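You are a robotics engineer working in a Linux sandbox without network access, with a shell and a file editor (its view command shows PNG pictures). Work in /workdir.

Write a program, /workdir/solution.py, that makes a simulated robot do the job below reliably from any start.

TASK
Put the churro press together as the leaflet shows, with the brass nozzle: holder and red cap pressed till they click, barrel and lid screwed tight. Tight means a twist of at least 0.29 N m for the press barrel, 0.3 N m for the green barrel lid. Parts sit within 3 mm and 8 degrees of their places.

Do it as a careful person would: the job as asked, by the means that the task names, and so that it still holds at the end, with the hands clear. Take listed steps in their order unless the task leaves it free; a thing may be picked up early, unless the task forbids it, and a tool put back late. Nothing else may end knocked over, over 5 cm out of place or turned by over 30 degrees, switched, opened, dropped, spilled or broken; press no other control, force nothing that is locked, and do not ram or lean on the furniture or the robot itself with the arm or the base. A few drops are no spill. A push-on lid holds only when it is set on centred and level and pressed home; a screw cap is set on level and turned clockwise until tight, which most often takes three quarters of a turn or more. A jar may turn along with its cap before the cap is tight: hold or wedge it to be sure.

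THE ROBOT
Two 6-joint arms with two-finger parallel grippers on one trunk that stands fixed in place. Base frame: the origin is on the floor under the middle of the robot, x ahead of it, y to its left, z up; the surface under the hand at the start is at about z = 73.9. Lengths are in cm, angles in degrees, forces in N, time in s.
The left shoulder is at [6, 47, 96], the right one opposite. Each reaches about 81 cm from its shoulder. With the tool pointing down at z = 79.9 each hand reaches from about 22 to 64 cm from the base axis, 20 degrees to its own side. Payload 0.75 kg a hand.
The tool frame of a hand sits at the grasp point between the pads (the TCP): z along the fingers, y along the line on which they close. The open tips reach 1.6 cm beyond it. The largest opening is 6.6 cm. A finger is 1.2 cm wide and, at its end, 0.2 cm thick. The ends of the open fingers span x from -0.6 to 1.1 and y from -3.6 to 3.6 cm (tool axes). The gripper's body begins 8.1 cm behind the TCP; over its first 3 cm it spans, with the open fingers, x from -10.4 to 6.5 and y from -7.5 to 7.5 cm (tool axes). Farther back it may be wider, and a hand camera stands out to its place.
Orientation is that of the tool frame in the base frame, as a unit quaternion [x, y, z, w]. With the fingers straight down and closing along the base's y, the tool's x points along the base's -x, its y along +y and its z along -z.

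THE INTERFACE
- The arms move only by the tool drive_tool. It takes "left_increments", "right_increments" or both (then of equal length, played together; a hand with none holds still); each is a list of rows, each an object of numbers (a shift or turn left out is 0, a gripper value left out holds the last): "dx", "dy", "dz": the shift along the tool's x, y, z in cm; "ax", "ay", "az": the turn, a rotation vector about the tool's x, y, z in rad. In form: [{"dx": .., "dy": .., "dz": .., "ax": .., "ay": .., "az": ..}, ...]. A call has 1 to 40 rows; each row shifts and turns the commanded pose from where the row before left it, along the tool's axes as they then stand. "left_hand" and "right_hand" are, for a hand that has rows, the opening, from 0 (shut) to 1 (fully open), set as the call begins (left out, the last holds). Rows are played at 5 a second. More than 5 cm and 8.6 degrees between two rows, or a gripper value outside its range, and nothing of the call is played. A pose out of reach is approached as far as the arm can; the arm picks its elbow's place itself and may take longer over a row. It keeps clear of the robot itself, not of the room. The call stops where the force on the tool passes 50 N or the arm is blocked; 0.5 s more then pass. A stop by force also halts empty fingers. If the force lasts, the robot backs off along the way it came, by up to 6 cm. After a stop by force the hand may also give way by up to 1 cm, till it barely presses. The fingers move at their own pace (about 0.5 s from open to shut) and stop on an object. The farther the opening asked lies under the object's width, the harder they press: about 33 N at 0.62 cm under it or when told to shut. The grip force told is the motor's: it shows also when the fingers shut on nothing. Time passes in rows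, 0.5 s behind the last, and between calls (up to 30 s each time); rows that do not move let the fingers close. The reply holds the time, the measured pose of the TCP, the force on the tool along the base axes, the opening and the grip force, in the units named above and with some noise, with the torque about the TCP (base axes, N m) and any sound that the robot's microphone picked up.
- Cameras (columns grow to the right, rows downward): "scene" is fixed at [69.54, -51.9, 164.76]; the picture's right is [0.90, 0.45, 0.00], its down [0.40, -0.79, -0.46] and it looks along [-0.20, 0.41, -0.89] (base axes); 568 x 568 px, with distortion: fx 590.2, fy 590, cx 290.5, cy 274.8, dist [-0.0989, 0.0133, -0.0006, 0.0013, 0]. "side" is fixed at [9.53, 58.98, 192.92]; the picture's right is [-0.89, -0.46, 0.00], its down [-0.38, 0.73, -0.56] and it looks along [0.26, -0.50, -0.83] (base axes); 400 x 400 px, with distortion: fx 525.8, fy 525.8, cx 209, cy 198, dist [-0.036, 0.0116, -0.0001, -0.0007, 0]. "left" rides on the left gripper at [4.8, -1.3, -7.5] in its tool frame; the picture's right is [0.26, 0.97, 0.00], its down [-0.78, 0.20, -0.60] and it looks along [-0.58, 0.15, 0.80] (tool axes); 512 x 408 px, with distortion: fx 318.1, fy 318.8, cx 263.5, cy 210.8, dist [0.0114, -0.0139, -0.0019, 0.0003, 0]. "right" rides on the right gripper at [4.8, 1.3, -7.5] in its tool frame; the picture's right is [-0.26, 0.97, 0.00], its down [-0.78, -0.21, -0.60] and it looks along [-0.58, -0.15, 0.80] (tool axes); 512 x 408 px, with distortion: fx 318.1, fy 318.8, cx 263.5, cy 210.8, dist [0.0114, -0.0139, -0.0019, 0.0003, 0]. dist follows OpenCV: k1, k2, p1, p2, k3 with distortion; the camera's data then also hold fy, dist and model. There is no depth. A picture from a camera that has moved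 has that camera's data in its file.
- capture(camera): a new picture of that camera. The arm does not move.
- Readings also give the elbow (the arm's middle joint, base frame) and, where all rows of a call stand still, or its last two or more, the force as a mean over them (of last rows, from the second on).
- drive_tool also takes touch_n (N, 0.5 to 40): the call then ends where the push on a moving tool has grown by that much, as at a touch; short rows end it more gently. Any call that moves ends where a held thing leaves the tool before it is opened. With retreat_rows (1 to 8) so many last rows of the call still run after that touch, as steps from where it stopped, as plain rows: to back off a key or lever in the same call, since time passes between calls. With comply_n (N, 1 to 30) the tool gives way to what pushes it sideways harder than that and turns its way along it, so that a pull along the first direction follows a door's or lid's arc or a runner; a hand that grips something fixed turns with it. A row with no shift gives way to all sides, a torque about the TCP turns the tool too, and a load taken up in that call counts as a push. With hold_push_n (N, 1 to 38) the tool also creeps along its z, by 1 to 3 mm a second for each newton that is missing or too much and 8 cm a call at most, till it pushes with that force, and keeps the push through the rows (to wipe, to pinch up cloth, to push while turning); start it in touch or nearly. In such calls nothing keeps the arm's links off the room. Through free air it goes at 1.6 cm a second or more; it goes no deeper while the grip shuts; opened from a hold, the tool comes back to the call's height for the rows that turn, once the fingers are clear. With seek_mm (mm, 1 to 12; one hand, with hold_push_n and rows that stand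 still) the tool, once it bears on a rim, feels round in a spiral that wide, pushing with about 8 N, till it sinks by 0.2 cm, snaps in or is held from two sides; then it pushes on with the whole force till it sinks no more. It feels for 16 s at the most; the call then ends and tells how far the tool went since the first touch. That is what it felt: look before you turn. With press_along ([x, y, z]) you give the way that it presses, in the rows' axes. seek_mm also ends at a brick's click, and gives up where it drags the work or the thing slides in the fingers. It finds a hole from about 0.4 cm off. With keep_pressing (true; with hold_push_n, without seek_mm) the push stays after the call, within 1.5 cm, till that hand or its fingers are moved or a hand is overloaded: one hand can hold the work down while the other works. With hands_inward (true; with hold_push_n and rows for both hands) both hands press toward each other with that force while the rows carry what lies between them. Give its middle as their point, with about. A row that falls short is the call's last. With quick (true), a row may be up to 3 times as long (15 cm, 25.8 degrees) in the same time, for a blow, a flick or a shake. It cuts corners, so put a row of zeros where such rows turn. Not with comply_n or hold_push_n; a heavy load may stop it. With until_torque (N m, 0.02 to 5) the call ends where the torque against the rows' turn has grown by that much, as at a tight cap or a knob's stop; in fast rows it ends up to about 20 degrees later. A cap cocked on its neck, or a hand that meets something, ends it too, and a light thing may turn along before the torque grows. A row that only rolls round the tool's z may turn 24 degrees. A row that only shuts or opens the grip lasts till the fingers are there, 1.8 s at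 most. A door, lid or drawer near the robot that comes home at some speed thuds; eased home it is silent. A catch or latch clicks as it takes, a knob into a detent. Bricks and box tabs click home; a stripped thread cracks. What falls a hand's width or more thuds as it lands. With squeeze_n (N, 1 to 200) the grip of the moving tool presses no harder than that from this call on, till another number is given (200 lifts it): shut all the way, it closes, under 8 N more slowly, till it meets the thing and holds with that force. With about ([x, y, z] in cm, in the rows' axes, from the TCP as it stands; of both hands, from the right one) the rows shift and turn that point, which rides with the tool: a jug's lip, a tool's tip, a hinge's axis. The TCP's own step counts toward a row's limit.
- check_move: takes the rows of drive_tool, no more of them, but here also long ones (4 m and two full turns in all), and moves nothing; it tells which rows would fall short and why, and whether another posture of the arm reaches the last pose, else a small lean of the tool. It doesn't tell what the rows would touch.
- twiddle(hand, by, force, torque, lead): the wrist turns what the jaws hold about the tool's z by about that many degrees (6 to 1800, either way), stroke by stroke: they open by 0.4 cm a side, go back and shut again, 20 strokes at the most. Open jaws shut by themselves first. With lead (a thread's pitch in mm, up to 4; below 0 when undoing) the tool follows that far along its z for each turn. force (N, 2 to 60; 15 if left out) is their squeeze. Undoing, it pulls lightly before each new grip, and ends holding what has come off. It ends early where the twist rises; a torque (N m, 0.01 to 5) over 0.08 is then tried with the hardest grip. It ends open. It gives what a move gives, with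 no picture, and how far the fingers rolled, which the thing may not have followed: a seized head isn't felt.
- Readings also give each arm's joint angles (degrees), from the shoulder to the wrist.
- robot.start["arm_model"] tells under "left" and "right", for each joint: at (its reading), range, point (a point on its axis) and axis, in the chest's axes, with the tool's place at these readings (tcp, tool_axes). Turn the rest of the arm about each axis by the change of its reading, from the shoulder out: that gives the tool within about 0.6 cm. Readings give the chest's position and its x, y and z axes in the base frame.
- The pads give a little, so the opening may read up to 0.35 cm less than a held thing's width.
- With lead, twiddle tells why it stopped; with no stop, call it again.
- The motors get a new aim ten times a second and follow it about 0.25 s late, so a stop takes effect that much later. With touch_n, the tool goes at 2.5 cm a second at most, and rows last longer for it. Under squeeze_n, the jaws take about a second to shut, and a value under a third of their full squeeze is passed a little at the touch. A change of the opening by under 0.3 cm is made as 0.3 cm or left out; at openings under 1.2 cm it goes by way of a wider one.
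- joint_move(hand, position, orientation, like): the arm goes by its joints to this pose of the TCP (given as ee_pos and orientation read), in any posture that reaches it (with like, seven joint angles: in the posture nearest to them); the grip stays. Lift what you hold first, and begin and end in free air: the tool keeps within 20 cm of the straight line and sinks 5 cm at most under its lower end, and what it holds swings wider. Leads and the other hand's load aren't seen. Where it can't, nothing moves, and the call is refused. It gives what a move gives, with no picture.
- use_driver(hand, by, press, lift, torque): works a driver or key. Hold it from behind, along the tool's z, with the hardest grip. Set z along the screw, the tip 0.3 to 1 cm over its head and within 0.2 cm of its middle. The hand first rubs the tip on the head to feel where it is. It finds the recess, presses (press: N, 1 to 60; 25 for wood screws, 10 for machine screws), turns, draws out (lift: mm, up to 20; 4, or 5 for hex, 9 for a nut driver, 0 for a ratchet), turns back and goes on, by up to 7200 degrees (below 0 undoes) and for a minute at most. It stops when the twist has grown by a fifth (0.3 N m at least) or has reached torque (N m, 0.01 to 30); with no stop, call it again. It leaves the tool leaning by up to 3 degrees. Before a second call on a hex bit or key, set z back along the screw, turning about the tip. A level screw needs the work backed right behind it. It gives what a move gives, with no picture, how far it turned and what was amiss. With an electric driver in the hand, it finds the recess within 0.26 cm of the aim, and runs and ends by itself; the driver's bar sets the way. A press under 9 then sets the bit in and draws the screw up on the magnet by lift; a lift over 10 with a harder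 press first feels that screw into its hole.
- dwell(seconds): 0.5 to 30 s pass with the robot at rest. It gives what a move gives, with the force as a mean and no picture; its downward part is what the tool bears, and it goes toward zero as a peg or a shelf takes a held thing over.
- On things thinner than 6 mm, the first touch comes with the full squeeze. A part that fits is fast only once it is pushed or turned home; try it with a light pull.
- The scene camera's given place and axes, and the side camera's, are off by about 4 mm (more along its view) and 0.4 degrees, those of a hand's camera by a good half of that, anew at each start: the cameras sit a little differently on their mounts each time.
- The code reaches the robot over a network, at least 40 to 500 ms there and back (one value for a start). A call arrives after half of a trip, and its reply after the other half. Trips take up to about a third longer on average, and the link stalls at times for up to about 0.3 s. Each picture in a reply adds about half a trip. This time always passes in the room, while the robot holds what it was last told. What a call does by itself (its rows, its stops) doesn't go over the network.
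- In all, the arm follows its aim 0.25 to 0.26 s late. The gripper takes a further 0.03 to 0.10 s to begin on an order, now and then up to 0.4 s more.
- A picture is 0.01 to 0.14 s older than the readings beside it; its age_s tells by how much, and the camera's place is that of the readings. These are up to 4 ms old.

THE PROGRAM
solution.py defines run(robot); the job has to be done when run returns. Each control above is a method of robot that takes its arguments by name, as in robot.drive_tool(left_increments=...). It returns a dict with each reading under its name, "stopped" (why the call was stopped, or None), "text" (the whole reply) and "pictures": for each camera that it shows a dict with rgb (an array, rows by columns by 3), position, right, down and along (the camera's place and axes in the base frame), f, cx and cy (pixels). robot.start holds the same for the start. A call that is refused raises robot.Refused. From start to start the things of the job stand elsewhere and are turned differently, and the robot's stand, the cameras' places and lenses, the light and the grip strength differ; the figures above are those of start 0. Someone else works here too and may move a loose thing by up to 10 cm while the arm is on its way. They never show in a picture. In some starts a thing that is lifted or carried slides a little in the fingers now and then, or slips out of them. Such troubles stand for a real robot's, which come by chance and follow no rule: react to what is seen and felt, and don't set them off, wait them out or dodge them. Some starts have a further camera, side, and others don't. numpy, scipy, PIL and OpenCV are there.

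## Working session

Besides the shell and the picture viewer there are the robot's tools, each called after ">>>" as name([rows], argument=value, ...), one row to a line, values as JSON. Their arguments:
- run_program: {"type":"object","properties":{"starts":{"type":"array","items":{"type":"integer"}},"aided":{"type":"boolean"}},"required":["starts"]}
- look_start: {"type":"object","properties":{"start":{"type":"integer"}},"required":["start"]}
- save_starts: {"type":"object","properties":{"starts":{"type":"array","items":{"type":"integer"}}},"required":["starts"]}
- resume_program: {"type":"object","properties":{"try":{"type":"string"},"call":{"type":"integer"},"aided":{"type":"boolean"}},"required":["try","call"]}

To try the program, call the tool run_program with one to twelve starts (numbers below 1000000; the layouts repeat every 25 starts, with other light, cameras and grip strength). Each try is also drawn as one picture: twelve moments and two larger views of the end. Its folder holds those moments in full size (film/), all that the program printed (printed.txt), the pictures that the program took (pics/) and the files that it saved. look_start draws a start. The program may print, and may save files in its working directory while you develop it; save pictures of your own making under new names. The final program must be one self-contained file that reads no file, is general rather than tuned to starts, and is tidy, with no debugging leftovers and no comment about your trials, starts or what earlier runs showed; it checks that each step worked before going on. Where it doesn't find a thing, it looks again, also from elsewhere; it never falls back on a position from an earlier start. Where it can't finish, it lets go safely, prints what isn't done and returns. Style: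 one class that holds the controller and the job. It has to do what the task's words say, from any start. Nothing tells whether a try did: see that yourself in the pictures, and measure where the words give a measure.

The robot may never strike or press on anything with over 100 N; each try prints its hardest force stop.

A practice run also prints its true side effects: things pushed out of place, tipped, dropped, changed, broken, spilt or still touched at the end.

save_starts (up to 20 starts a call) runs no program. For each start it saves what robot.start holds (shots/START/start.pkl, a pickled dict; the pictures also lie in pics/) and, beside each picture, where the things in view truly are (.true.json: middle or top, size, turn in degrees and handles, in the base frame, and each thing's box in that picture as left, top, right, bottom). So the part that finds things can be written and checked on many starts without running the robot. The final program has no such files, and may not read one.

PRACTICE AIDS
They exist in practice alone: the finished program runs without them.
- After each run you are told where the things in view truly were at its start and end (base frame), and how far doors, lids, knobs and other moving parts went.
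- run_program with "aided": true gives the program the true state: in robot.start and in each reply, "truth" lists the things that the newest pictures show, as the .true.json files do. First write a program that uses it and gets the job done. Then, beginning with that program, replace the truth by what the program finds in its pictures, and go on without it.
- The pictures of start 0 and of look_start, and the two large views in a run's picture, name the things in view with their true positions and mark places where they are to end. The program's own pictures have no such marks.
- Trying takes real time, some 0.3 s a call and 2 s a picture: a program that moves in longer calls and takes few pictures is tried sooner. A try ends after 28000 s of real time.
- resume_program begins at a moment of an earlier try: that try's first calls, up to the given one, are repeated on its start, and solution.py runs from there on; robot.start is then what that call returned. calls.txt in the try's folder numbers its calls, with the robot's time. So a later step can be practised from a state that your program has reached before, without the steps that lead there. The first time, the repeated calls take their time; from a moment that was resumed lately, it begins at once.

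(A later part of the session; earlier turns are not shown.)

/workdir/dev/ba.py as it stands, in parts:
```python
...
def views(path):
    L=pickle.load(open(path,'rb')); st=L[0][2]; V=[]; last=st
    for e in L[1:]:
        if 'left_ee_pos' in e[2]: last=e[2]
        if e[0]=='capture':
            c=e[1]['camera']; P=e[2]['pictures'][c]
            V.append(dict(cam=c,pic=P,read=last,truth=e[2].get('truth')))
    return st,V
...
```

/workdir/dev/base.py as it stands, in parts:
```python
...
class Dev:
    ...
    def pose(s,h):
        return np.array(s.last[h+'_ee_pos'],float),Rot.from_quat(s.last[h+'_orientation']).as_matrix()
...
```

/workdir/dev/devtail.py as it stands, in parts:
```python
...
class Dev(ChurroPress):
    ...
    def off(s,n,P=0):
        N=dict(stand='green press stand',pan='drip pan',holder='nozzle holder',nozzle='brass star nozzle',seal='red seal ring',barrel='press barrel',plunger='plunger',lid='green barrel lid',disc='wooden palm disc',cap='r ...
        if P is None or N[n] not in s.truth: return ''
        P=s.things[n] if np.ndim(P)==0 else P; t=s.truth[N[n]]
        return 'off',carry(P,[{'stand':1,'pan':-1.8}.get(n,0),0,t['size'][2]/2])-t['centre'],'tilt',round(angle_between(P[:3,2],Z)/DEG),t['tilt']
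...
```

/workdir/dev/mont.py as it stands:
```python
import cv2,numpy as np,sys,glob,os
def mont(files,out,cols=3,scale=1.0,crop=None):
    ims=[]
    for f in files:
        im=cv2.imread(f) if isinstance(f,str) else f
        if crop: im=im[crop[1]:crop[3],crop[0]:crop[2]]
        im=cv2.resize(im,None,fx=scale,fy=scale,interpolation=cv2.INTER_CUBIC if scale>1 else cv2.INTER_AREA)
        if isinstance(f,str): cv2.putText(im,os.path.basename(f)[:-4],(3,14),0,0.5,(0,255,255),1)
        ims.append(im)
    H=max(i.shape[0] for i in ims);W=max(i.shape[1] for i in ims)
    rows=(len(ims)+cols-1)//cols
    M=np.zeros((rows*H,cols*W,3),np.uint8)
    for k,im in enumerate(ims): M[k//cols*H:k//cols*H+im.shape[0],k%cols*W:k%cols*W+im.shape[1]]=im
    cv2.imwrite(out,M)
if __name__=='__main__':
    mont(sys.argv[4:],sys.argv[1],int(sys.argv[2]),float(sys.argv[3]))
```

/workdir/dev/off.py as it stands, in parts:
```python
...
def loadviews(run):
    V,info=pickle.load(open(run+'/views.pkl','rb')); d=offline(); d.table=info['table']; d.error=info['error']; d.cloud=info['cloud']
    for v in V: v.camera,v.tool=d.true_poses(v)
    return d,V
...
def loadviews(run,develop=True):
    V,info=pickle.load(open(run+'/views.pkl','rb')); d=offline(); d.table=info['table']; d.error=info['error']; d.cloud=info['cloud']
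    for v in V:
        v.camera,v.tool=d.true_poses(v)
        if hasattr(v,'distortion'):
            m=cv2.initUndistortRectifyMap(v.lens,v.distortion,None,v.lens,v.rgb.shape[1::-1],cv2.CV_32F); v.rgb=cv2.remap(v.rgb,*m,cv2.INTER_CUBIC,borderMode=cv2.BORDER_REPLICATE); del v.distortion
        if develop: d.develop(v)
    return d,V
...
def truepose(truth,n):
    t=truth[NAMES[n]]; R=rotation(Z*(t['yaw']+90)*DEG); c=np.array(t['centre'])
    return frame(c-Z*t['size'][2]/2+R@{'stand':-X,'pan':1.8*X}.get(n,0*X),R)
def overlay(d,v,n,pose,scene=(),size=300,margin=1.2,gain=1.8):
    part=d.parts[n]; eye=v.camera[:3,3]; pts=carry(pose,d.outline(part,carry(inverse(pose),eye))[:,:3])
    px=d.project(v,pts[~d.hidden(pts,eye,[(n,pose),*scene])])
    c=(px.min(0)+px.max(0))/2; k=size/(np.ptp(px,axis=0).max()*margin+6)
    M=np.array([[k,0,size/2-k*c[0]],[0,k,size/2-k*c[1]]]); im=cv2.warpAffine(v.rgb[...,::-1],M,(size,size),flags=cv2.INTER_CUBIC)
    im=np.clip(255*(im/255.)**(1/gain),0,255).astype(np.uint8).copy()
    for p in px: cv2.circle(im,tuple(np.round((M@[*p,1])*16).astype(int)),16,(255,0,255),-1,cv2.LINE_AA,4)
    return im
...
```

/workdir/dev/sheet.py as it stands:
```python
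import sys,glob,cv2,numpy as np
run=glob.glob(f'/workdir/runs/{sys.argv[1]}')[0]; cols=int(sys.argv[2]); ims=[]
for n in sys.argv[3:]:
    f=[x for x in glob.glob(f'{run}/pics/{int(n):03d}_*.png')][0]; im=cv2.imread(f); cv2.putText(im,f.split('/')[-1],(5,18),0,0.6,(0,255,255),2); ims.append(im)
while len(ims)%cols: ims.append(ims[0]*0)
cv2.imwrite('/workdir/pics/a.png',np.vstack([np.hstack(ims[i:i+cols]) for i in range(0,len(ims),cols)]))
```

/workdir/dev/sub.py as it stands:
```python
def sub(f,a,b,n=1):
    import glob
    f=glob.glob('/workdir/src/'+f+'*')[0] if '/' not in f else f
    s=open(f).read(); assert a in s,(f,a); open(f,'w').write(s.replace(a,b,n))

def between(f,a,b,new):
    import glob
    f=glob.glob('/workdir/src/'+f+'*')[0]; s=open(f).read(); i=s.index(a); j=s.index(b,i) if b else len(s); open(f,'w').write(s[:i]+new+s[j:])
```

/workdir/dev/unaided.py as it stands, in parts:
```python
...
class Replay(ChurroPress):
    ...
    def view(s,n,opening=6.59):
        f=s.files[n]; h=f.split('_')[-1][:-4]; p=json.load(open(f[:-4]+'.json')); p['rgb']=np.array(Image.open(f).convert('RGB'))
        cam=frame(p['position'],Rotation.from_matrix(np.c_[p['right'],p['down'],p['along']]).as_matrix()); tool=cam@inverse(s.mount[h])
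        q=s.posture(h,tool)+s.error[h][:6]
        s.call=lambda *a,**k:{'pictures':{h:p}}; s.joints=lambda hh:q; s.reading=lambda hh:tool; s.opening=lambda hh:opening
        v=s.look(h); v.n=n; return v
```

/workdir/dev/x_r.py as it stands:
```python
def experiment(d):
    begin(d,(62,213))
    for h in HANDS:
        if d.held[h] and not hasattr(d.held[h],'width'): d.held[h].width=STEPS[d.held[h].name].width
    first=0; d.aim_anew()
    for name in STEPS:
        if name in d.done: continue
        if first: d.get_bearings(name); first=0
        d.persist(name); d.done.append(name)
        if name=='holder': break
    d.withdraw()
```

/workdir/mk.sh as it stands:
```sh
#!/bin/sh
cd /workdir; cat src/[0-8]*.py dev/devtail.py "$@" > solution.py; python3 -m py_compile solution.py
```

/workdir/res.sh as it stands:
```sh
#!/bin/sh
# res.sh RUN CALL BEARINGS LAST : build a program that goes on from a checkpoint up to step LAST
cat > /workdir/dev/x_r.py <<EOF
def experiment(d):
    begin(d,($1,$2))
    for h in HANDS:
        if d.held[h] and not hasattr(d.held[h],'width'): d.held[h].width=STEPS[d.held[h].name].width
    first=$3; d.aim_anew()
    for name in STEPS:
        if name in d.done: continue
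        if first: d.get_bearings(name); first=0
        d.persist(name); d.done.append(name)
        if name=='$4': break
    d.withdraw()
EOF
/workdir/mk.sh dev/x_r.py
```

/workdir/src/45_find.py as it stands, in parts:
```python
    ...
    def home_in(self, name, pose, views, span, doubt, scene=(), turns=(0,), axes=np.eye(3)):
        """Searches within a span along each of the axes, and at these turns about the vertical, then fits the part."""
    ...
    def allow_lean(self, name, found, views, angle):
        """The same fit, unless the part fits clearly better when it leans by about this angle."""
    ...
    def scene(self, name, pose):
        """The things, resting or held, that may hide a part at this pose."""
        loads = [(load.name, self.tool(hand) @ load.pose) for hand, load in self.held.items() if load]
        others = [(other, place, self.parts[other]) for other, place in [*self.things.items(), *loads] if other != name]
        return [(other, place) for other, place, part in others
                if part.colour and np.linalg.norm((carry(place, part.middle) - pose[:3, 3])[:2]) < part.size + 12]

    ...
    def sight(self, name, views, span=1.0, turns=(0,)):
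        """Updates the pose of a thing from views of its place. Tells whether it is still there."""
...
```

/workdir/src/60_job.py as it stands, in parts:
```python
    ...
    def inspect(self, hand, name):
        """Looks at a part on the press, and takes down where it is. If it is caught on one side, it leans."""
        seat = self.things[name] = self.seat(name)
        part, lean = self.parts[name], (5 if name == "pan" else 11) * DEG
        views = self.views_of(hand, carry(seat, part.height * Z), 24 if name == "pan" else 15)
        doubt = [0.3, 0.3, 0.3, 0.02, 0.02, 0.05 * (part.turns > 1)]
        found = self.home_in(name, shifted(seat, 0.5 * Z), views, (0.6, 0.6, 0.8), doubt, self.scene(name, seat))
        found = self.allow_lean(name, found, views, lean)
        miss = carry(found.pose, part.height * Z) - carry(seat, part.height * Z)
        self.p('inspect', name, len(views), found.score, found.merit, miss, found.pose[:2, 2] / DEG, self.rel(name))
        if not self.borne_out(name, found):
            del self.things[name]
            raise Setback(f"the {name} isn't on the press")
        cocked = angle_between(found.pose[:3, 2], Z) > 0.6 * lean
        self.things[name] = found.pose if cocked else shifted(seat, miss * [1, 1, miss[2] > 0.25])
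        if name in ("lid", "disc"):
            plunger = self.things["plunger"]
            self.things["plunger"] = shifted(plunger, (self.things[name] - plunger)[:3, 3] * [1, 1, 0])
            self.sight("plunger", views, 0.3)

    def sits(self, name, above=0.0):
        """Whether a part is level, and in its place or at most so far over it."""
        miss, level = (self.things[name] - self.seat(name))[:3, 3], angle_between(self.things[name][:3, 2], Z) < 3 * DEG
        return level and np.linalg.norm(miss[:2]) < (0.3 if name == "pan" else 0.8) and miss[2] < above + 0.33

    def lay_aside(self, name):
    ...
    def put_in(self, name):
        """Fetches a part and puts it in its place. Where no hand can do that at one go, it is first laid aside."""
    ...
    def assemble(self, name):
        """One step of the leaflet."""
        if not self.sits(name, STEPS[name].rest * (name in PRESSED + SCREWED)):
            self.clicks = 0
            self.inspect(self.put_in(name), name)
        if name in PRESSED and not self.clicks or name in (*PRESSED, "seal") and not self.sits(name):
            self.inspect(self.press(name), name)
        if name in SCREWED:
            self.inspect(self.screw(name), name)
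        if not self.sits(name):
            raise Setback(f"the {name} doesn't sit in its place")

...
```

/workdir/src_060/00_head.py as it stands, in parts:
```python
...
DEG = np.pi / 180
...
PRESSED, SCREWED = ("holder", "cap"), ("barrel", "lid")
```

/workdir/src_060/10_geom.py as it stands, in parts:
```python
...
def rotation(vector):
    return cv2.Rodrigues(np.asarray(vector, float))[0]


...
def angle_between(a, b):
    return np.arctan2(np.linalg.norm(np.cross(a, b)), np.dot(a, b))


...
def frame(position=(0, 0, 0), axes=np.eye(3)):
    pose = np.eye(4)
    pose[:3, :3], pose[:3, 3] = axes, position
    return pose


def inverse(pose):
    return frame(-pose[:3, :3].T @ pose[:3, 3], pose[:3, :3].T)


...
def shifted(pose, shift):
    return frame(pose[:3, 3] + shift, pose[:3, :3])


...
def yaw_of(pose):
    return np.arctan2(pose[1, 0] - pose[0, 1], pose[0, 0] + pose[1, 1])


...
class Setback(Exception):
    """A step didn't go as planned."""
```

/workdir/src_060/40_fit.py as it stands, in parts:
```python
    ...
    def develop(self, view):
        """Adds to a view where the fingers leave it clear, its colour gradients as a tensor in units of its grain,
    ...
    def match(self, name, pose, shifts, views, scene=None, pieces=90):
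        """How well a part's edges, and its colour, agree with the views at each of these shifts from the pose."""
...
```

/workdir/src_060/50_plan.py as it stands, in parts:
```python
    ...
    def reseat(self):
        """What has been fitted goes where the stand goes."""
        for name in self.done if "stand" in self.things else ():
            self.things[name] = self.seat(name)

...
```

View /workdir/pics/a.png

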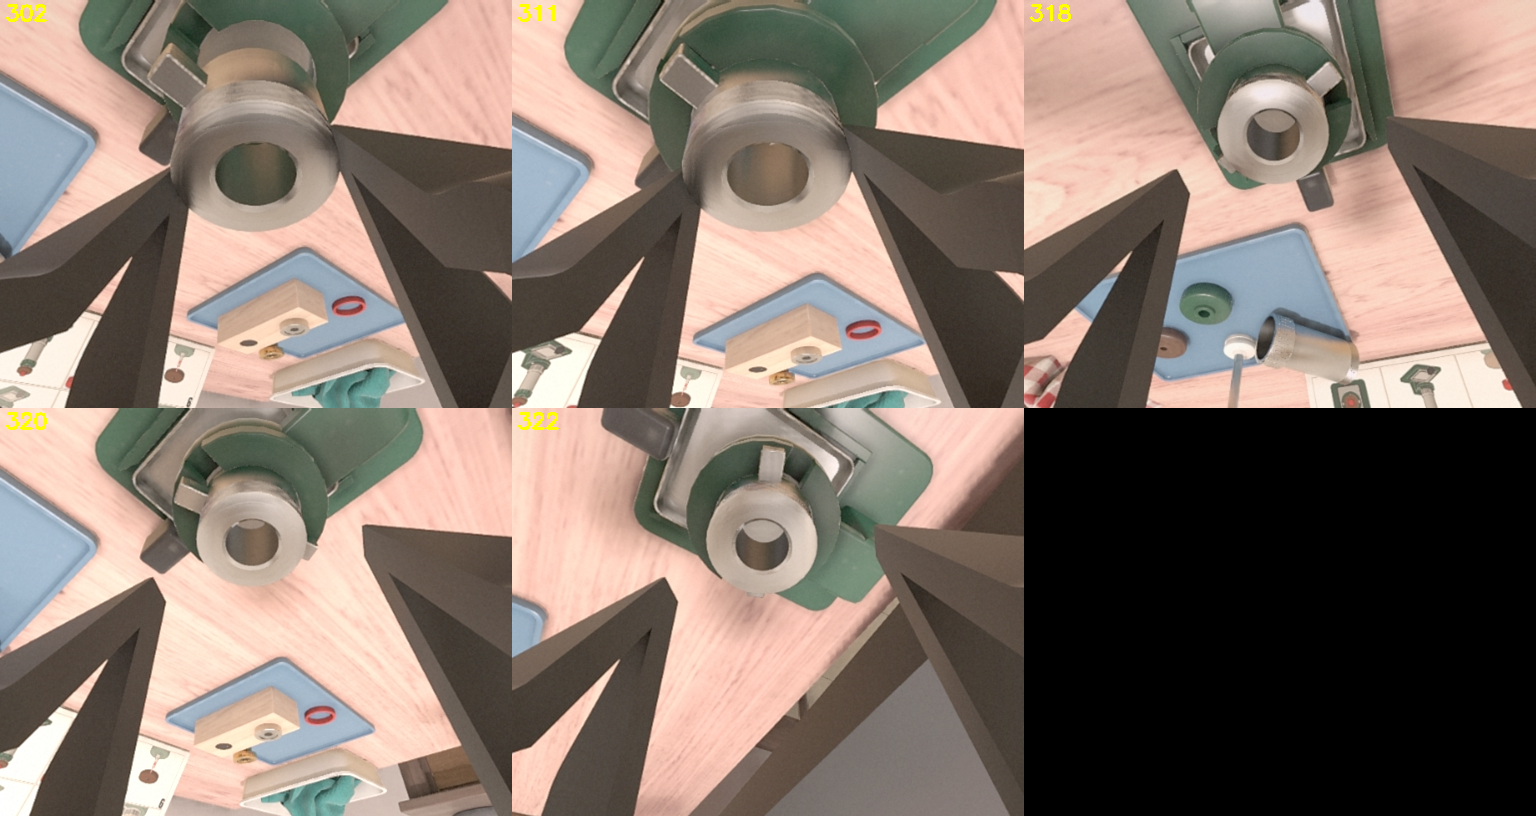

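```bash
cd /workdir && cat > /tmp/t4.py <<'EOF'
exec(open('/workdir/dev/off.py').read())
import re,os,time
for run in sorted(glob.glob('/workdir/runs/0[456]*_start*')):
    if not os.path.exists(run+'/views.pkl'): continue
    L=[l for l in open(run+'/dev.txt') if 'inspect holder' in l]
    if not L: continue
    d,VV=loadviews(run,False); d.verbose=0
    for l in L[:2]:
        n=int(re.match(r'\[(\d+)',l)[1]); V=[v for v in VV if v.n<=n][-3:]
        for v in V: d.develop(v)
        t=V[-1].truth; d.things={'stand':truepose(t,'stand')}; d.things['stand'][2,3]=d.table
        d.sight('stand',V,1.5)
        seat=d.things['holder']=d.seat('holder'); t0=time.time()
        f=d.home_in('holder',shifted(seat,0.5*Z),V,(0.6,0.6,0.8),[0.3,0.3,0.3,0.02,0.02,0.05],d.scene('holder',seat),np.arange(-90,90,6)*DEG)
        t1=time.time()-t0
        g=d.allow_lean('holder',f,V,11*DEG)
        tr=(t['nozzle holder']['yaw']-t['green press stand']['yaw']+90)%180-90
        print(run[14:],n,'true',tr,'est %.1f'%(yaw_of(inverse(seat)@g.pose)/DEG),'%.2f %.2f %.1fs'%(g.score,(g.pose-seat)[2,3],t1),flush=True)
EOF
timeout 570 python3 /tmp/t4.py | paste - - | cut -c1-140
```

```text
040_start55 187 true 0.0 est 0.5 0.55 0.85 2.7s	040_start55 209 true 0.0 est 0.8 0.63 -0.04 2.7s
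040_start60 216 true -1.0 est -2.0 0.57 0.82 2.8s	040_start60 248 true 0.0 est -0.1 0.63 -0.07 3.0s
040_start61 232 true -2.0 est -2.6 0.62 0.73 2.9s	040_start61 258 true -2.0 est -1.5 0.70 -0.06 2.8s
040_start62 208 true 0.0 est 0.1 0.65 0.71 2.7s	040_start62 235 true 0.0 est 0.2 0.68 -0.11 2.8s
040_start64 404 true 2.0 est 1.4 0.68 0.65 2.5s	040_start64 425 true 1.0 est 0.3 0.66 -0.01 2.6s
040_start65 194 true -2.0 est -1.8 0.61 0.70 2.5s	040_start65 217 true -1.0 est -1.2 0.69 -0.07 2.5s
040_start70 188 true -1.0 est -1.0 0.67 0.67 2.7s	040_start70 209 true -1.0 est -0.6 0.72 -0.07 2.7s
040_start72 193 true -2.0 est -2.9 0.54 0.69 2.4s	040_start72 215 true -1.0 est -1.5 0.60 -0.13 2.5s
046_start78 315 true -1.0 est -2.3 0.61 0.76 2.6s	046_start78 343 true -1.0 est -1.2 0.68 -0.05 2.4s
046_start80 253 true 2.0 est 0.4 0.58 0.76 2.3s	046_start80 337 true 1.0 est -0.3 0.64 0.65 1.3s
046_start81 215 true 0.0 est -0.3 0.61 0.79 2.4s	046_start81 243 true 0.0 est 0.2 0.67 -0.04 2.5s
046_start94 232 true -3.0 est -3.5 0.66 0.73 2.2s	046_start94 329 true 0.0 est 0.1 0.71 -0.12 2.3s
046_start98 321 true -3.0 est -2.5 0.66 0.81 2.5s	046_start98 346 true -1.0 est -0.5 0.72 -0.10 2.6s
048_start80 257 true 0.0 est -0.5 0.62 0.79 2.2s	050_start94 265 true -1.0 est -1.5 0.67 0.71 2.2s
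050_start94 292 true 0.0 est -1.8 0.70 -0.09 2.3s	051_start80 337 true 1.0 est -0.1 0.60 0.64 1.3s
051_start80 427 true 1.0 est -0.1 0.65 0.62 1.3s	053_start80 339 true 1.0 est -0.2 0.59 0.63 2.2s
053_start80 394 true -1.0 est -1.3 0.61 0.82 2.1s	054_start116 351 true 1.0 est 1.0 0.55 0.70 2.5s
054_start116 380 true 1.0 est 0.2 0.60 -0.09 2.2s	054_start117 238 true -1.0 est -0.8 0.61 0.81 2.7s
054_start117 262 true -1.0 est -0.2 0.68 -0.03 2.8s	054_start118 260 true 0.0 est -0.3 0.51 0.69 2.6s
054_start118 282 true 0.0 est -0.5 0.57 -0.07 2.6s	054_start121 335 true -1.0 est -0.1 0.64 0.64 2.1s
054_start121 356 true -1.0 est -1.0 0.71 -0.11 2.5s	054_start124 261 true -2.0 est -1.7 0.56 0.78 2.5s
054_start124 286 true -1.0 est -0.5 0.65 -0.11 1.8s	056_start101 257 true 0.0 est 0.1 0.67 0.63 2.6s
056_start101 281 true 0.0 est 0.1 0.56 -0.05 2.4s	056_start102 237 true -1.0 est -2.1 0.64 0.79 2.4s
056_start102 261 true -1.0 est -1.0 0.70 -0.08 2.3s	056_start104 281 true 0.0 est -0.2 0.66 0.74 2.8s
056_start104 303 true 0.0 est -1.1 0.72 -0.13 2.8s	056_start105 228 true 1.0 est -1.5 0.54 0.61 2.4s
056_start105 249 true 1.0 est 0.6 0.58 -0.01 2.4s	056_start106 234 true 0.0 est -0.0 0.67 0.59 1.9s
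056_start106 255 true 0.0 est 0.9 0.67 -0.07 2.0s	057_start107 506 true -3.0 est -3.8 0.57 0.73 2.0s
057_start107 527 true -1.0 est -1.4 0.64 -0.06 1.9s	057_start111 495 true -1.0 est -1.8 0.49 0.73 2.5s
057_start111 515 true -1.0 est -2.0 0.54 0.01 2.4s	057_start112 398 true 0.0 est 1.0 0.49 0.83 2.3s
057_start112 422 true 0.0 est 1.3 0.54 -0.01 2.6s	057_start123 407 true 0.0 est -1.0 0.63 0.54 2.9s
057_start123 428 true 0.0 est -1.2 0.65 0.04 2.9s	063_start208 257 true -2.0 est -1.6 0.65 0.72 2.2s
063_start208 281 true -2.0 est -1.4 0.69 -0.15 2.0s	064_start208 322 true 21.0 est 21.4 0.64 0.75 1.9s
064_start208 405 true 21.0 est 20.9 0.62 0.76 2.2s	
```

```bash
cd /workdir && python3 - <<'EOF'
import re,glob,numpy as np
np.set_printoptions(precision=2,suppress=True,linewidth=200)
for name in ('holder','barrel','lid','cap','seal','nozzle','plunger','disc'):
    rows=[]
    for f in sorted(glob.glob('runs/0[456]*/dev.txt')):
        for l in open(f):
            if f'inspect {name} ' in l:
                m=re.findall(r'\[([-\d.,e ]+)\]',l)
                try: rows.append([*map(float,m[0].split()),np.hypot(*map(float,m[1].split())),float(m[2].split(',')[2])])
                except Exception as e: pass
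    r=np.array(rows); print(name,len(r))
    for z in np.unique(r[:,4]): k=r[:,4]==z; print('   true z',z,k.sum(),'est',r[k,2].min(),r[k,2].max(),'tilt',r[k,3].max().round(1),'xy',np.hypot(r[k,0],r[k,1]).max().round(2))
EOF
```

```text
holder 79
   true z 6.75 8 est -0.14 -0.03 tilt 2.3 xy 0.05
   true z 6.85 21 est -0.15 -0.01 tilt 1.6 xy 0.08
   true z 6.95 2 est 0.01 0.03 tilt 1.6 xy 0.06
   true z 7.45 9 est 0.52 0.63 tilt 10.6 xy 0.44
   true z 7.55 11 est 0.53 0.75 tilt 5.0 xy 0.39
   true z 7.65 15 est 0.62 0.82 tilt 6.1 xy 0.5
   true z 7.75 13 est 0.72 0.85 tilt 3.3 xy 0.27
barrel 50
   true z 8.9 8 est -0.16 -0.02 tilt 0.3 xy 0.12
   true z 9.0 17 est -0.13 0.13 tilt 0.8 xy 0.18
   true z 9.6 14 est 0.52 0.63 tilt 1.2 xy 0.26
   true z 9.7 11 est 0.57 0.81 tilt 0.8 xy 0.19
lid 48
   true z 19.2 8 est 0.03 0.26 tilt 2.2 xy 0.16
   true z 19.3 16 est 0.03 0.18 tilt 1.5 xy 0.18
   true z 19.8 5 est 0.67 0.83 tilt 1.5 xy 0.14
   true z 19.9 19 est 0.64 0.81 tilt 1.6 xy 0.32
cap 44
   true z 23.85 6 est 0.11 0.23 tilt 0.4 xy 0.1
   true z 23.95 16 est 0.08 0.31 tilt 0.4 xy 0.17
   true z 24.05 21 est 0.18 0.43 tilt 0.6 xy 0.14
   true z 24.15 1 est 0.32 0.32 tilt 0.2 xy 0.03
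seal 29
   true z 10.2 19 est -0.11 0.04 tilt 2.4 xy 0.22
   true z 10.3 4 est -0.1 0.05 tilt 2.3 xy 0.12
   true z 10.6 2 est 0.28 0.71 tilt 3.4 xy 0.2
   true z 10.7 2 est 0.03 0.45 tilt 14.5 xy 0.38
   true z 10.8 2 est -0.04 0.39 tilt 4.2 xy 0.2
nozzle 27
   true z 6.4 20 est -0.23 0.19 tilt 2.0 xy 0.24
   true z 6.5 7 est -0.25 0.29 tilt 2.3 xy 0.14
plunger 24
   true z 11.1 24 est -0.13 0.16 tilt 0.7 xy 0.17
disc 22
   true z 22.15 4 est -0.05 0.1 tilt 1.4 xy 0.09
   true z 22.25 18 est -0.04 0.19 tilt 1.9 xy 0.16
```

```bash
cd /workdir && grep "inspect seal" runs/0[456]*/dev.txt | grep -E "10\.[678]" | cut -c1-190; grep "inspect holder" runs/0[456]*/dev.txt | grep -E "7\.45" | cut -c1-190;  grep "inspect cap" runs/05[4-9]*/dev.txt | cut -c1-190
```

```text
runs/040_start60/dev.txt:[376 608s] inspect seal 3 0.47 0.58 [0.15 0.04 0.39] [2.38 3.4 ] ('true', array([ 0.1 ,  0.07, 10.8 ]), -27.0, 14)
runs/040_start60/dev.txt:[437 780s] inspect seal 3 0.44 0.49 [ 0.11  0.17 -0.04] [ 2.07 -0.69] ('true', array([ 0.1 ,  0.07, 10.8 ]), -27.0, 14)
runs/040_start61/dev.txt:[363 550s] inspect seal 3 0.5 0.5 [ 0.2  -0.07  0.03] [ 0.17 -1.28] ('true', array([ 0.19, -0.13, 10.7 ]), 9.0, 13)
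runs/046_start94/dev.txt:[430 864s] inspect seal 3 0.45 0.34 [0.2  0.   0.71] [3.35 0.08] ('true', array([ 0.09, -0.02, 10.6 ]), 17.0, 12)
runs/046_start94/dev.txt:[491 1053s] inspect seal 3 0.53 0.51 [0.03 0.01 0.28] [2.81 1.07] ('true', array([ 0.09, -0.02, 10.6 ]), 17.0, 12)
runs/056_start106/dev.txt:[354 592s] inspect seal 3 0.6 0.64 [0.38 0.06 0.45] [13.88  4.15] ('true', array([ 0.3 , -0.08, 10.7 ]), -2.0, 15)
runs/046_start80/dev.txt:[337 861s] inspect holder 3 0.56 0.61 [0.21 0.33 0.52] [2.05 5.37] ('true', array([0.1 , 0.2 , 7.45]), 181.0, 10)
runs/051_start80/dev.txt:[337 839s] inspect holder 3 0.6 0.65 [0.2  0.37 0.63] [3.83 9.66] ('true', array([0.1 , 0.2 , 7.45]), 181.0, 10)
runs/051_start80/dev.txt:[427 1115s] inspect holder 3 0.65 0.66 [0.22 0.37 0.57] [3.86 9.69] ('true', array([0.1 , 0.2 , 7.45]), 181.0, 10)
runs/051_start80/dev.txt:[505 1353s] inspect holder 3 0.64 0.65 [0.22 0.38 0.57] [3.42 9.43] ('true', array([0.1 , 0.2 , 7.45]), 181.0, 10)
runs/051_start80/dev.txt:[581 1588s] inspect holder 3 0.64 0.66 [0.23 0.37 0.58] [3.66 9.81] ('true', array([0.1 , 0.2 , 7.45]), 181.0, 10)
runs/053_start80/dev.txt:[339 840s] inspect holder 3 0.58 0.6 [0.21 0.37 0.6 ] [4.67 9.54] ('true', array([0.1 , 0.2 , 7.45]), 181.0, 10)
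runs/056_start105/dev.txt:[228 462s] inspect holder 3 0.54 0.58 [-0.01 -0.04  0.61] [-0.63  0.02] ('true', array([0.  , 0.  , 7.45]), 181.0, 1)
runs/056_start106/dev.txt:[234 409s] inspect holder 3 0.67 0.62 [-0.01 -0.07  0.63] [-1.06 -0.45] ('true', array([-0.  , -0.07,  7.45]), 180.0, 1)
runs/057_start123/dev.txt:[407 846s] inspect holder 3 0.63 0.61 [-0.04 -0.08  0.54] [-1.58 -0.65] ('true', array([ 0.  , -0.02,  7.45]), 180.0, 1)
runs/054_start116/dev.txt:[1019 1766s] inspect cap 3 0.54 0.61 [-0.06 -0.05  0.3 ] [0.19 0.27] ('true', array([-0.1 ,  0.  , 24.05]), -86.0, 0)
runs/054_start116/dev.txt:[1043 1804s] inspect cap 3 0.53 0.6 [-0.08 -0.03  0.2 ] [ 0.24 -0.04] ('true', array([-0.1 ,  0.  , 23.85]), -86.0, 0)
runs/054_start117/dev.txt:[989 1729s] inspect cap 3 0.65 0.66 [-0.02 -0.01  0.43] [ 0.35 -0.  ] ('true', array([-0.07, -0.1 , 24.05]), 252.0, 0)
runs/054_start117/dev.txt:[1014 1767s] inspect cap 3 0.64 0.67 [ 0.03 -0.01  0.31] [ 0.13 -0.19] ('true', array([ 0.02, -0.05, 23.95]), 252.0, 0)
runs/054_start118/dev.txt:[925 1448s] inspect cap 3 0.53 0.63 [-0.07 -0.12  0.36] [-0.08  0.31] ('true', array([ 0.  ,  0.02, 24.05]), -141.0, 0)
runs/054_start118/dev.txt:[947 1481s] inspect cap 3 0.52 0.62 [-0.03 -0.11  0.21] [-0.26 -0.05] ('true', array([ 0.  ,  0.02, 23.95]), -141.0, 0)
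runs/054_start121/dev.txt:[1070 2074s] inspect cap 3 0.63 0.65 [ 0.01 -0.03  0.32] [ 0.04 -0.19] ('true', array([ 0.1 ,  0.1 , 24.15]), -36.0, 0)
runs/054_start121/dev.txt:[1098 2118s] inspect cap 3 0.61 0.66 [-0.02 -0.08  0.22] [-0.04  0.16] ('true', array([ 0.  ,  0.  , 23.95]), -36.0, 0)
runs/054_start124/dev.txt:[939 1408s] inspect cap 3 0.56 0.64 [ 0.02 -0.06  0.18] [0.05 0.29] ('true', array([-0.  , -0.07, 24.05]), 166.0, 0)
runs/054_start124/dev.txt:[959 1437s] inspect cap 3 0.56 0.62 [ 0.09 -0.02  0.08] [ 0.1  -0.22] ('true', array([-0.  , -0.07, 23.95]), 166.0, 0)
runs/056_start101/dev.txt:[1004 1992s] inspect cap 3 0.49 0.6 [ 0.01 -0.04  0.35] [ 0.23 -0.07] ('true', array([ 0.19, -0.04, 24.05]), -4.0, 1)
runs/056_start101/dev.txt:[1027 2034s] inspect cap 3 0.51 0.58 [-0.   -0.02  0.3 ] [ 0.1  -0.13] ('true', array([ 0.19, -0.04, 23.95]), -4.0, 1)
runs/056_start102/dev.txt:[910 1473s] inspect cap 3 0.6 0.63 [0.01 0.03 0.31] [0.02 0.07] ('true', array([ 0.1 , -0.02, 24.05]), -19.0, 0)
runs/056_start102/dev.txt:[932 1507s] inspect cap 3 0.62 0.64 [-0.03  0.01  0.19] [-0.29  0.07] ('true', array([ 0.  , -0.02, 23.95]), -19.0, 0)
runs/056_start104/dev.txt:[929 1623s] inspect cap 3 0.61 0.64 [ 0.  -0.   0.2] [ 0.22 -0.27] ('true', array([ 0.1 ,  0.02, 24.05]), 214.0, 0)
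runs/056_start104/dev.txt:[956 1663s] inspect cap 3 0.62 0.64 [-0.1  -0.05  0.11] [ 0.13 -0.24] ('true', array([-0.  , -0.08, 23.95]), 214.0, 0)
runs/056_start105/dev.txt:[1237 2297s] inspect cap 3 0.55 0.59 [-0.08 -0.06  0.39] [-0.    0.01] ('true', array([-0.2 ,  0.  , 24.05]), -48.0, 0)
runs/056_start105/dev.txt:[1259 2336s] inspect cap 3 0.54 0.58 [-0.05 -0.05  0.26] [-0.06  0.19] ('true', array([-0.1 ,  0.  , 23.95]), -48.0, 0)
runs/056_start106/dev.txt:[918 1428s] inspect cap 3 0.58 0.5 [0.03 0.   0.27] [0.14 0.18] ('true', array([-0.  , -0.07, 24.05]), 22.0, 0)
runs/056_start106/dev.txt:[943 1464s] inspect cap 3 0.56 0.48 [-0.01 -0.01  0.23] [0.28 0.23] ('true', array([-0.  , -0.07, 23.85]), 22.0, 0)
runs/057_start123/dev.txt:[1733 3468s] inspect cap 3 0.58 0.63 [-0.08 -0.01  0.27] [-0.51  0.25] ('true', array([ 0.  , -0.02, 24.05]), 159.0, 0)
runs/057_start123/dev.txt:[1755 3502s] inspect cap 3 0.62 0.65 [-0.03  0.01  0.12] [-0.22  0.37] ('true', array([-0.  ,  0.08, 23.95]), 159.0, 0)
runs/058_start112/dev.txt:[2002 3622s] inspect cap 3 0.69 0.68 [-0.    0.02  0.29] [-0.12 -0.18] ('true', array([-0.1 ,  0.02, 24.05]), -6.0, 0)
runs/058_start112/dev.txt:[2021 3652s] inspect cap 3 0.65 0.66 [0.   0.02 0.14] [-0.1  -0.27] ('true', array([-0.1 ,  0.02, 23.85]), -6.0, 0)
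```

```bash
cd /workdir && cat > /tmp/e.py <<'EOF'
exec(open('/workdir/dev/sub.py').read())
sub('60','''        doubt = [0.3, 0.3, 0.3, 0.02, 0.02, 0.05 * (part.turns > 1)]
        found = self.home_in(name, shifted(seat, 0.5 * Z), views, (0.6, 0.6, 0.8), doubt, self.scene(name, seat))
''','''        doubt, scene = [0.3, 0.3, 0.3, 0.02, 0.02, 0.05 * (part.turns > 1)], self.scene(name, seat)
        turns = np.arange(-90, 90, 6) * DEG if name == "holder" else (0,)
        found = self.home_in(name, shifted(seat, 0.5 * Z), views, (0.6, 0.6, 0.8), doubt, scene, turns)
''')
sub('60','''Z) > 0.6 * lean
''','''Z) > 0.6 * lean or self.askew(name, found.pose)
''')
sub('60','''    def sits(self, name, above=0.0):
        """Whether a part is level, and in its place or at most so far over it."""
        miss, level = (self.things[name] - self.seat(name))[:3, 3], angle_between(self.things[name][:3, 2], Z) < 3 * DEG
        return level and np.linalg.norm(miss[:2]) < (0.3 if name == "pan" else 0.8) and miss[2] < above + 0.33
''','''    def askew(self, name, pose):
        """Whether a part that isn't round is turned against the stand."""
        return self.parts[name].turns > 1 and abs(pose[:3, 0] @ self.things["stand"][:3, 1]) > np.sin(5 * DEG)

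    def sits(self, name, above=0.0):
        """Whether a part is straight, and in its place or at most so far over it."""
        pose, (beside, over) = self.things[name], dict(pan=(0.3, 0.33), cap=(0.8, 0.5)).get(name, (0.8, 0.33))
        x, y, z = (pose - self.seat(name))[:3, 3]
        straight = angle_between(pose[:3, 2], Z) < 3 * DEG and not self.askew(name, pose)
        return straight and np.hypot(x, y) < beside and z < above + over
''')
sub('60','''(name in PRESSED + SCREWED)):
            self.clicks = 0
            self.inspect(self.put_in(name), name)
''','''(name in SCREWED)):
            self.clicks = 0
            self.inspect(self.put_in(name), name)
        if self.askew(name, self.things[name]):
            raise Setback(f"the {name} lies askew")
''')
EOF
python3 /tmp/e.py; python3 dev/sheet.py 060_start208 3 429 432 434 448 450 453; ./res.sh 64 344 1 holder
```

```text
(no output)
```

View /workdir/pics/a.png

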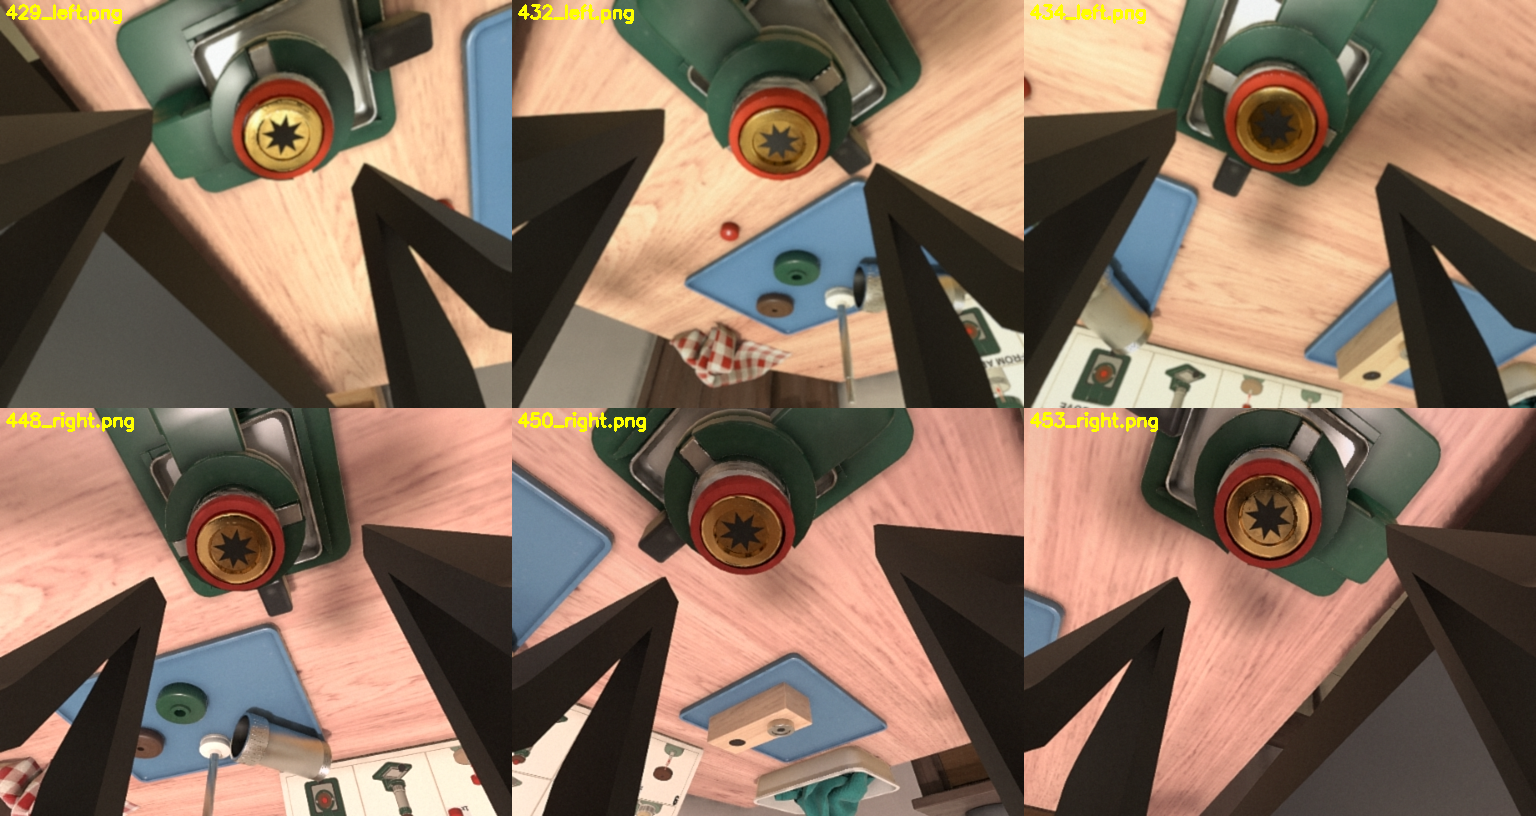

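>>> resume_program(try="064_start208", call=344, aided=true)

```text
start 208: the program ran to its end; ended at 877 s after 152 calls; force stops 0; side effects: none; picture: runs/065_start208/film.png
truly, at the start (base frame, cm): green press stand middle [47.8, 3.8, 79.0], turned 73.0 degrees; drip pan middle [59.1, 34.1, 76.7], turned -96.0 degrees; brass star nozzle middle [61.6, 25.1, 77.7], turned 113.0 degrees; red seal ring middle [50.1, 30.0, 75.7], turned -96.0 degrees; plunger middle [59.2, -21.9, 82.1], turned -95.0 degrees; wooden palm disc middle [54.3, -30.1, 76.1], turned -131.0 degrees; nozzle holder middle [49.0, -12.0, 77.0], turned -95.0 degrees; press barrel middle [60.9, -13.7, 78.2], turned -143.0 degrees; green barrel lid middle [49.8, -20.9, 76.3], turned -104.0 degrees; red end cap middle [40.1, -21.8, 75.5], turned 115.0 degrees; plunger tray middle [53.7, -21.9, 75.3], turned -95.0 degrees; plain steel nozzle middle [53.0, 21.4, 77.8], turned -96.0 degrees
truly, at the end (base frame, cm): green press stand middle [30.1, -2.8, 79.0], turned 86.0 degrees; drip pan middle [33.9, -3.1, 77.7], turned 85.0 degrees; brass star nozzle middle [61.6, 25.1, 77.7], turned 113.0 degrees; red seal ring middle [50.1, 30.0, 75.7], turned -96.0 degrees; plunger middle [59.2, -21.9, 82.1], turned -95.0 degrees; wooden palm disc middle [54.3, -30.1, 76.1], turned -131.0 degrees; nozzle holder middle [31.1, -2.9, 83.2], turned -95.0 degrees; press barrel middle [60.2, -12.8, 78.2], turned 127.0 degrees; green barrel lid middle [49.8, -20.9, 76.3], turned -104.0 degrees; red end cap middle [40.1, -21.8, 75.5], turned 115.0 degrees; plain steel nozzle middle [53.0, 21.4, 77.8], turned -96.0 degrees; plunger tray middle [53.7, -21.9, 75.3], turned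 -95.0 degrees; nozzle tray middle [56.7, 27.6, 77.0], turned -96.0 degrees
```

```bash
cd /workdir && cat > /tmp/t5.py <<'EOF'
exec(open('/workdir/dev/unaided.py').read())
d=Replay('060_start208'); print(d.table); d.rel=lambda n:''
def stand(a,b):
    R=rotation(Z*(84+90)*DEG); d.things['stand']=frame(np.array([30.2,-3.2,d.table])-R@X,R); d.reseat()
    d.sight('stand',[d.view(n) for n in a],1.5,np.arange(-9,10,3)*DEG); d.reseat(); d.sight('stand',[d.view(n) for n in a]); P=d.things['stand']; print(P[:3,3],yaw_of(P)/DEG)
    d.sight('stand',[d.view(n) for n in b]); d.error['left'][12:15]+=P[:3,3]-d.things['stand'][:3,3]
    d.things['stand']=frame(P[:3,3],rotation(Z*yaw_of(d.things['stand']))); d.reseat()
ims=[]
def insp(name,ns):
    V=[d.view(n) for n in ns]; d.views_of=lambda *a,**k:V; d.inspect('left',name); print(d.sits(name))
    if name=='seal': ims.extend(overlay(d,v,name,d.things[name],d.scene(name,d.things[name]),400) for v in V)
stand((220,222,224),(227,230,232)); d.done=['pan']; d.reseat()
insp('holder',(325,327,329)); d.done.append('holder')
insp('nozzle',(366,368,370)); d.done.append('nozzle')
insp('seal',(429,432,434)); insp('seal',(448,450,453))
stand((499,501,503),(506,508,510)); insp('seal',(513,515,517))
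cv2.imwrite('/workdir/pics/a.png',np.vstack([np.hstack(ims[i:i+3]) for i in range(0,9,3)]))
EOF
python3 /tmp/t5.py
```

```text
74.91999999999922
sight stand 0.6 0.56 0.74 [ 0.4   0.53 -0.07] 
sight stand 0.6 0.56 0.74 [ 0.  0. -0.] 
[31.6  -2.77 74.85] 175.56583195198687
sight stand 0.59 0.53 0.84 [ 0.01 -0.11 -0.1 ] 
lean holder 0.65 0.66 1.29
inspect holder 3 0.65 0.66 [-0.01 -0.03 -0.05] [1.43 0.76] 
True
lean nozzle 0.56 0.57 7.58
inspect nozzle 3 0.56 0.63 [-0.09  0.17  0.21] [-1.37 -0.74] 
True
lean seal 0.59 0.59 2.12
inspect seal 3 0.59 0.68 [ 0.39 -0.79 -0.04] [ 0.72 -1.14] 
False
lean seal 0.69 0.69 2.02
inspect seal 3 0.69 0.71 [ 0.49 -0.7  -0.05] [1.37 0.31] 
False
sight stand 0.57 0.51 0.5 [ 0.96 -0.4  -0.09] 
sight stand 0.58 0.52 0.51 [-0.    0.    0.01] 
[32.15 -3.7  74.83] 173.30379148602657
sight stand 0.58 0.53 0.57 [-0.04  0.03  0.01] 
lean seal 0.74 0.74 1.5
inspect seal 3 0.74 0.73 [-0.07  0.21 -0.04] [1.18 0.49] 
True
```

View /workdir/pics/a.png

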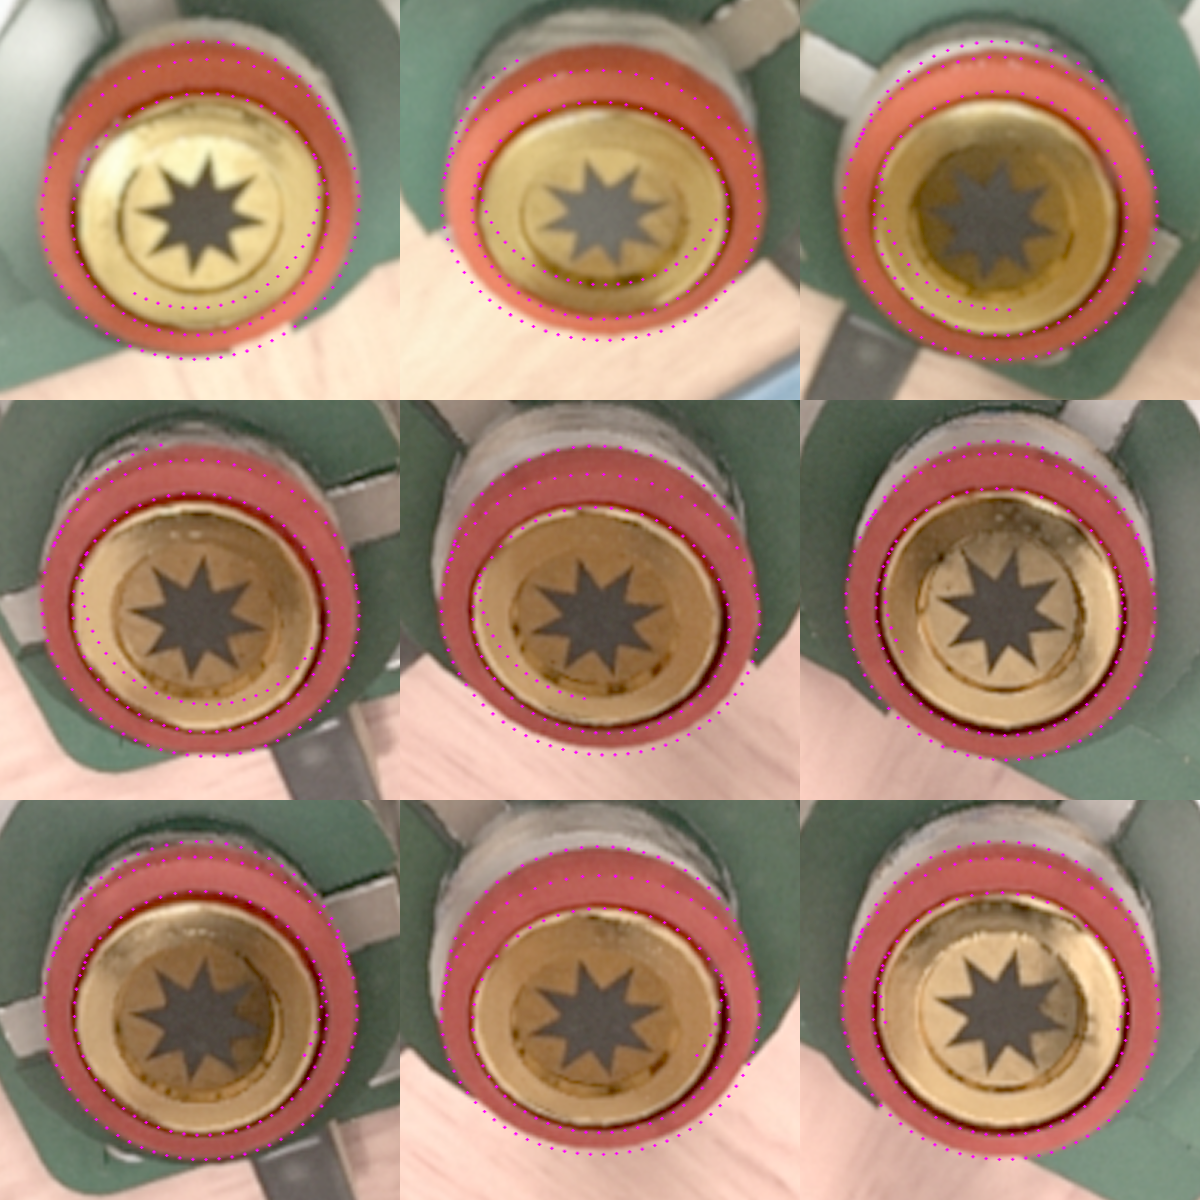

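```bash
cd /workdir && cat > /tmp/t6.py <<'EOF'
s=open('/tmp/t5.py').read(); exec(s[:s.index("insp('seal',(429")])
P=d.things['stand']
for n in (366,370,376,388,389,396,412,419,429,438):
    d.things['stand']=P; print(n,end=' '); d.sight('stand',[d.view(n,0.4 if n in(389,396,412,419) else 6.6)],1.5,np.arange(-6,7,2)*DEG)
EOF
python3 /tmp/t6.py | tail -10; python3 dev/sheet.py 060_start208 3 386 389 396 412 419; sed -n 335,385p runs/060_start208/calls.txt | tr '\n' ';'
```

```text
366 sight stand 0.63 0.33 0.5 [-0.05  0.07  0.05] 
370 sight stand 0.56 0.35 0.55 [-0.07  0.07  0.02] 
376 sight stand 0.75 0.36 0.39 [-0.03  0.11 -0.06] 
388 sight stand 0.75 0.37 0.35 [-0.03  0.1  -0.06] 
389 sight stand 0.51 0.25 0.48 [ 0.   0.1 -0. ] 
396 sight stand 0.5 0.27 0.47 [-0.01  0.1  -0.02] 
412 sight stand 0.53 0.26 0.41 [0.   0.14 0.01] 
419 sight stand 0.53 0.27 0.43 [0.01 0.06 0.01] 
429 sight stand 0.57 0.34 0.41 [ 0.54 -0.82  0.09] 
438 sight stand 0.56 0.26 0.5 [ 0.63 -1.23 -0.13] 
335 581.7 s drive_tool;336 581.8 s capture;337 583.5 s drive_tool;338 583.6 s capture;339 583.8 s capture;340 590.8 s drive_tool;341 592.6 s drive_tool;342 594.0 s drive_tool;343 595.4 s drive_tool;344 596.5 s drive_tool;345 598.5 s drive_tool;346 600.1 s drive_tool;347 600.2 s capture;348 606.9 s drive_tool;349 606.9 s capture;350 607.1 s capture;351 608.8 s drive_tool;352 609.5 s drive_tool;353 610.3 s drive_tool;354 611.5 s drive_tool;355 612.9 s drive_tool;356 614.1 s drive_tool;357 614.1 s capture;358 615.6 s drive_tool;359 616.4 s drive_tool;360 617.1 s drive_tool;361 617.9 s drive_tool;362 618.7 s drive_tool;363 619.5 s drive_tool;364 620.3 s drive_tool;365 621.0 s drive_tool;366 622.0 s drive_tool;367 623.2 s drive_tool;368 624.6 s drive_tool;369 625.9 s drive_tool;370 627.2 s drive_tool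;371 628.4 s drive_tool;372 628.5 s capture;373 629.5 s drive_tool;374 630.3 s drive_tool;375 631.5 s drive_tool;376 632.7 s drive_tool;377 634.0 s drive_tool;378 635.2 s drive_tool;379 635.3 s capture;380 636.3 s drive_tool;381 637.5 s drive_tool;382 638.3 s drive_tool;383 639.1 s drive_tool;384 640.8 s drive_tool;385 642.4 s drive_tool;
```

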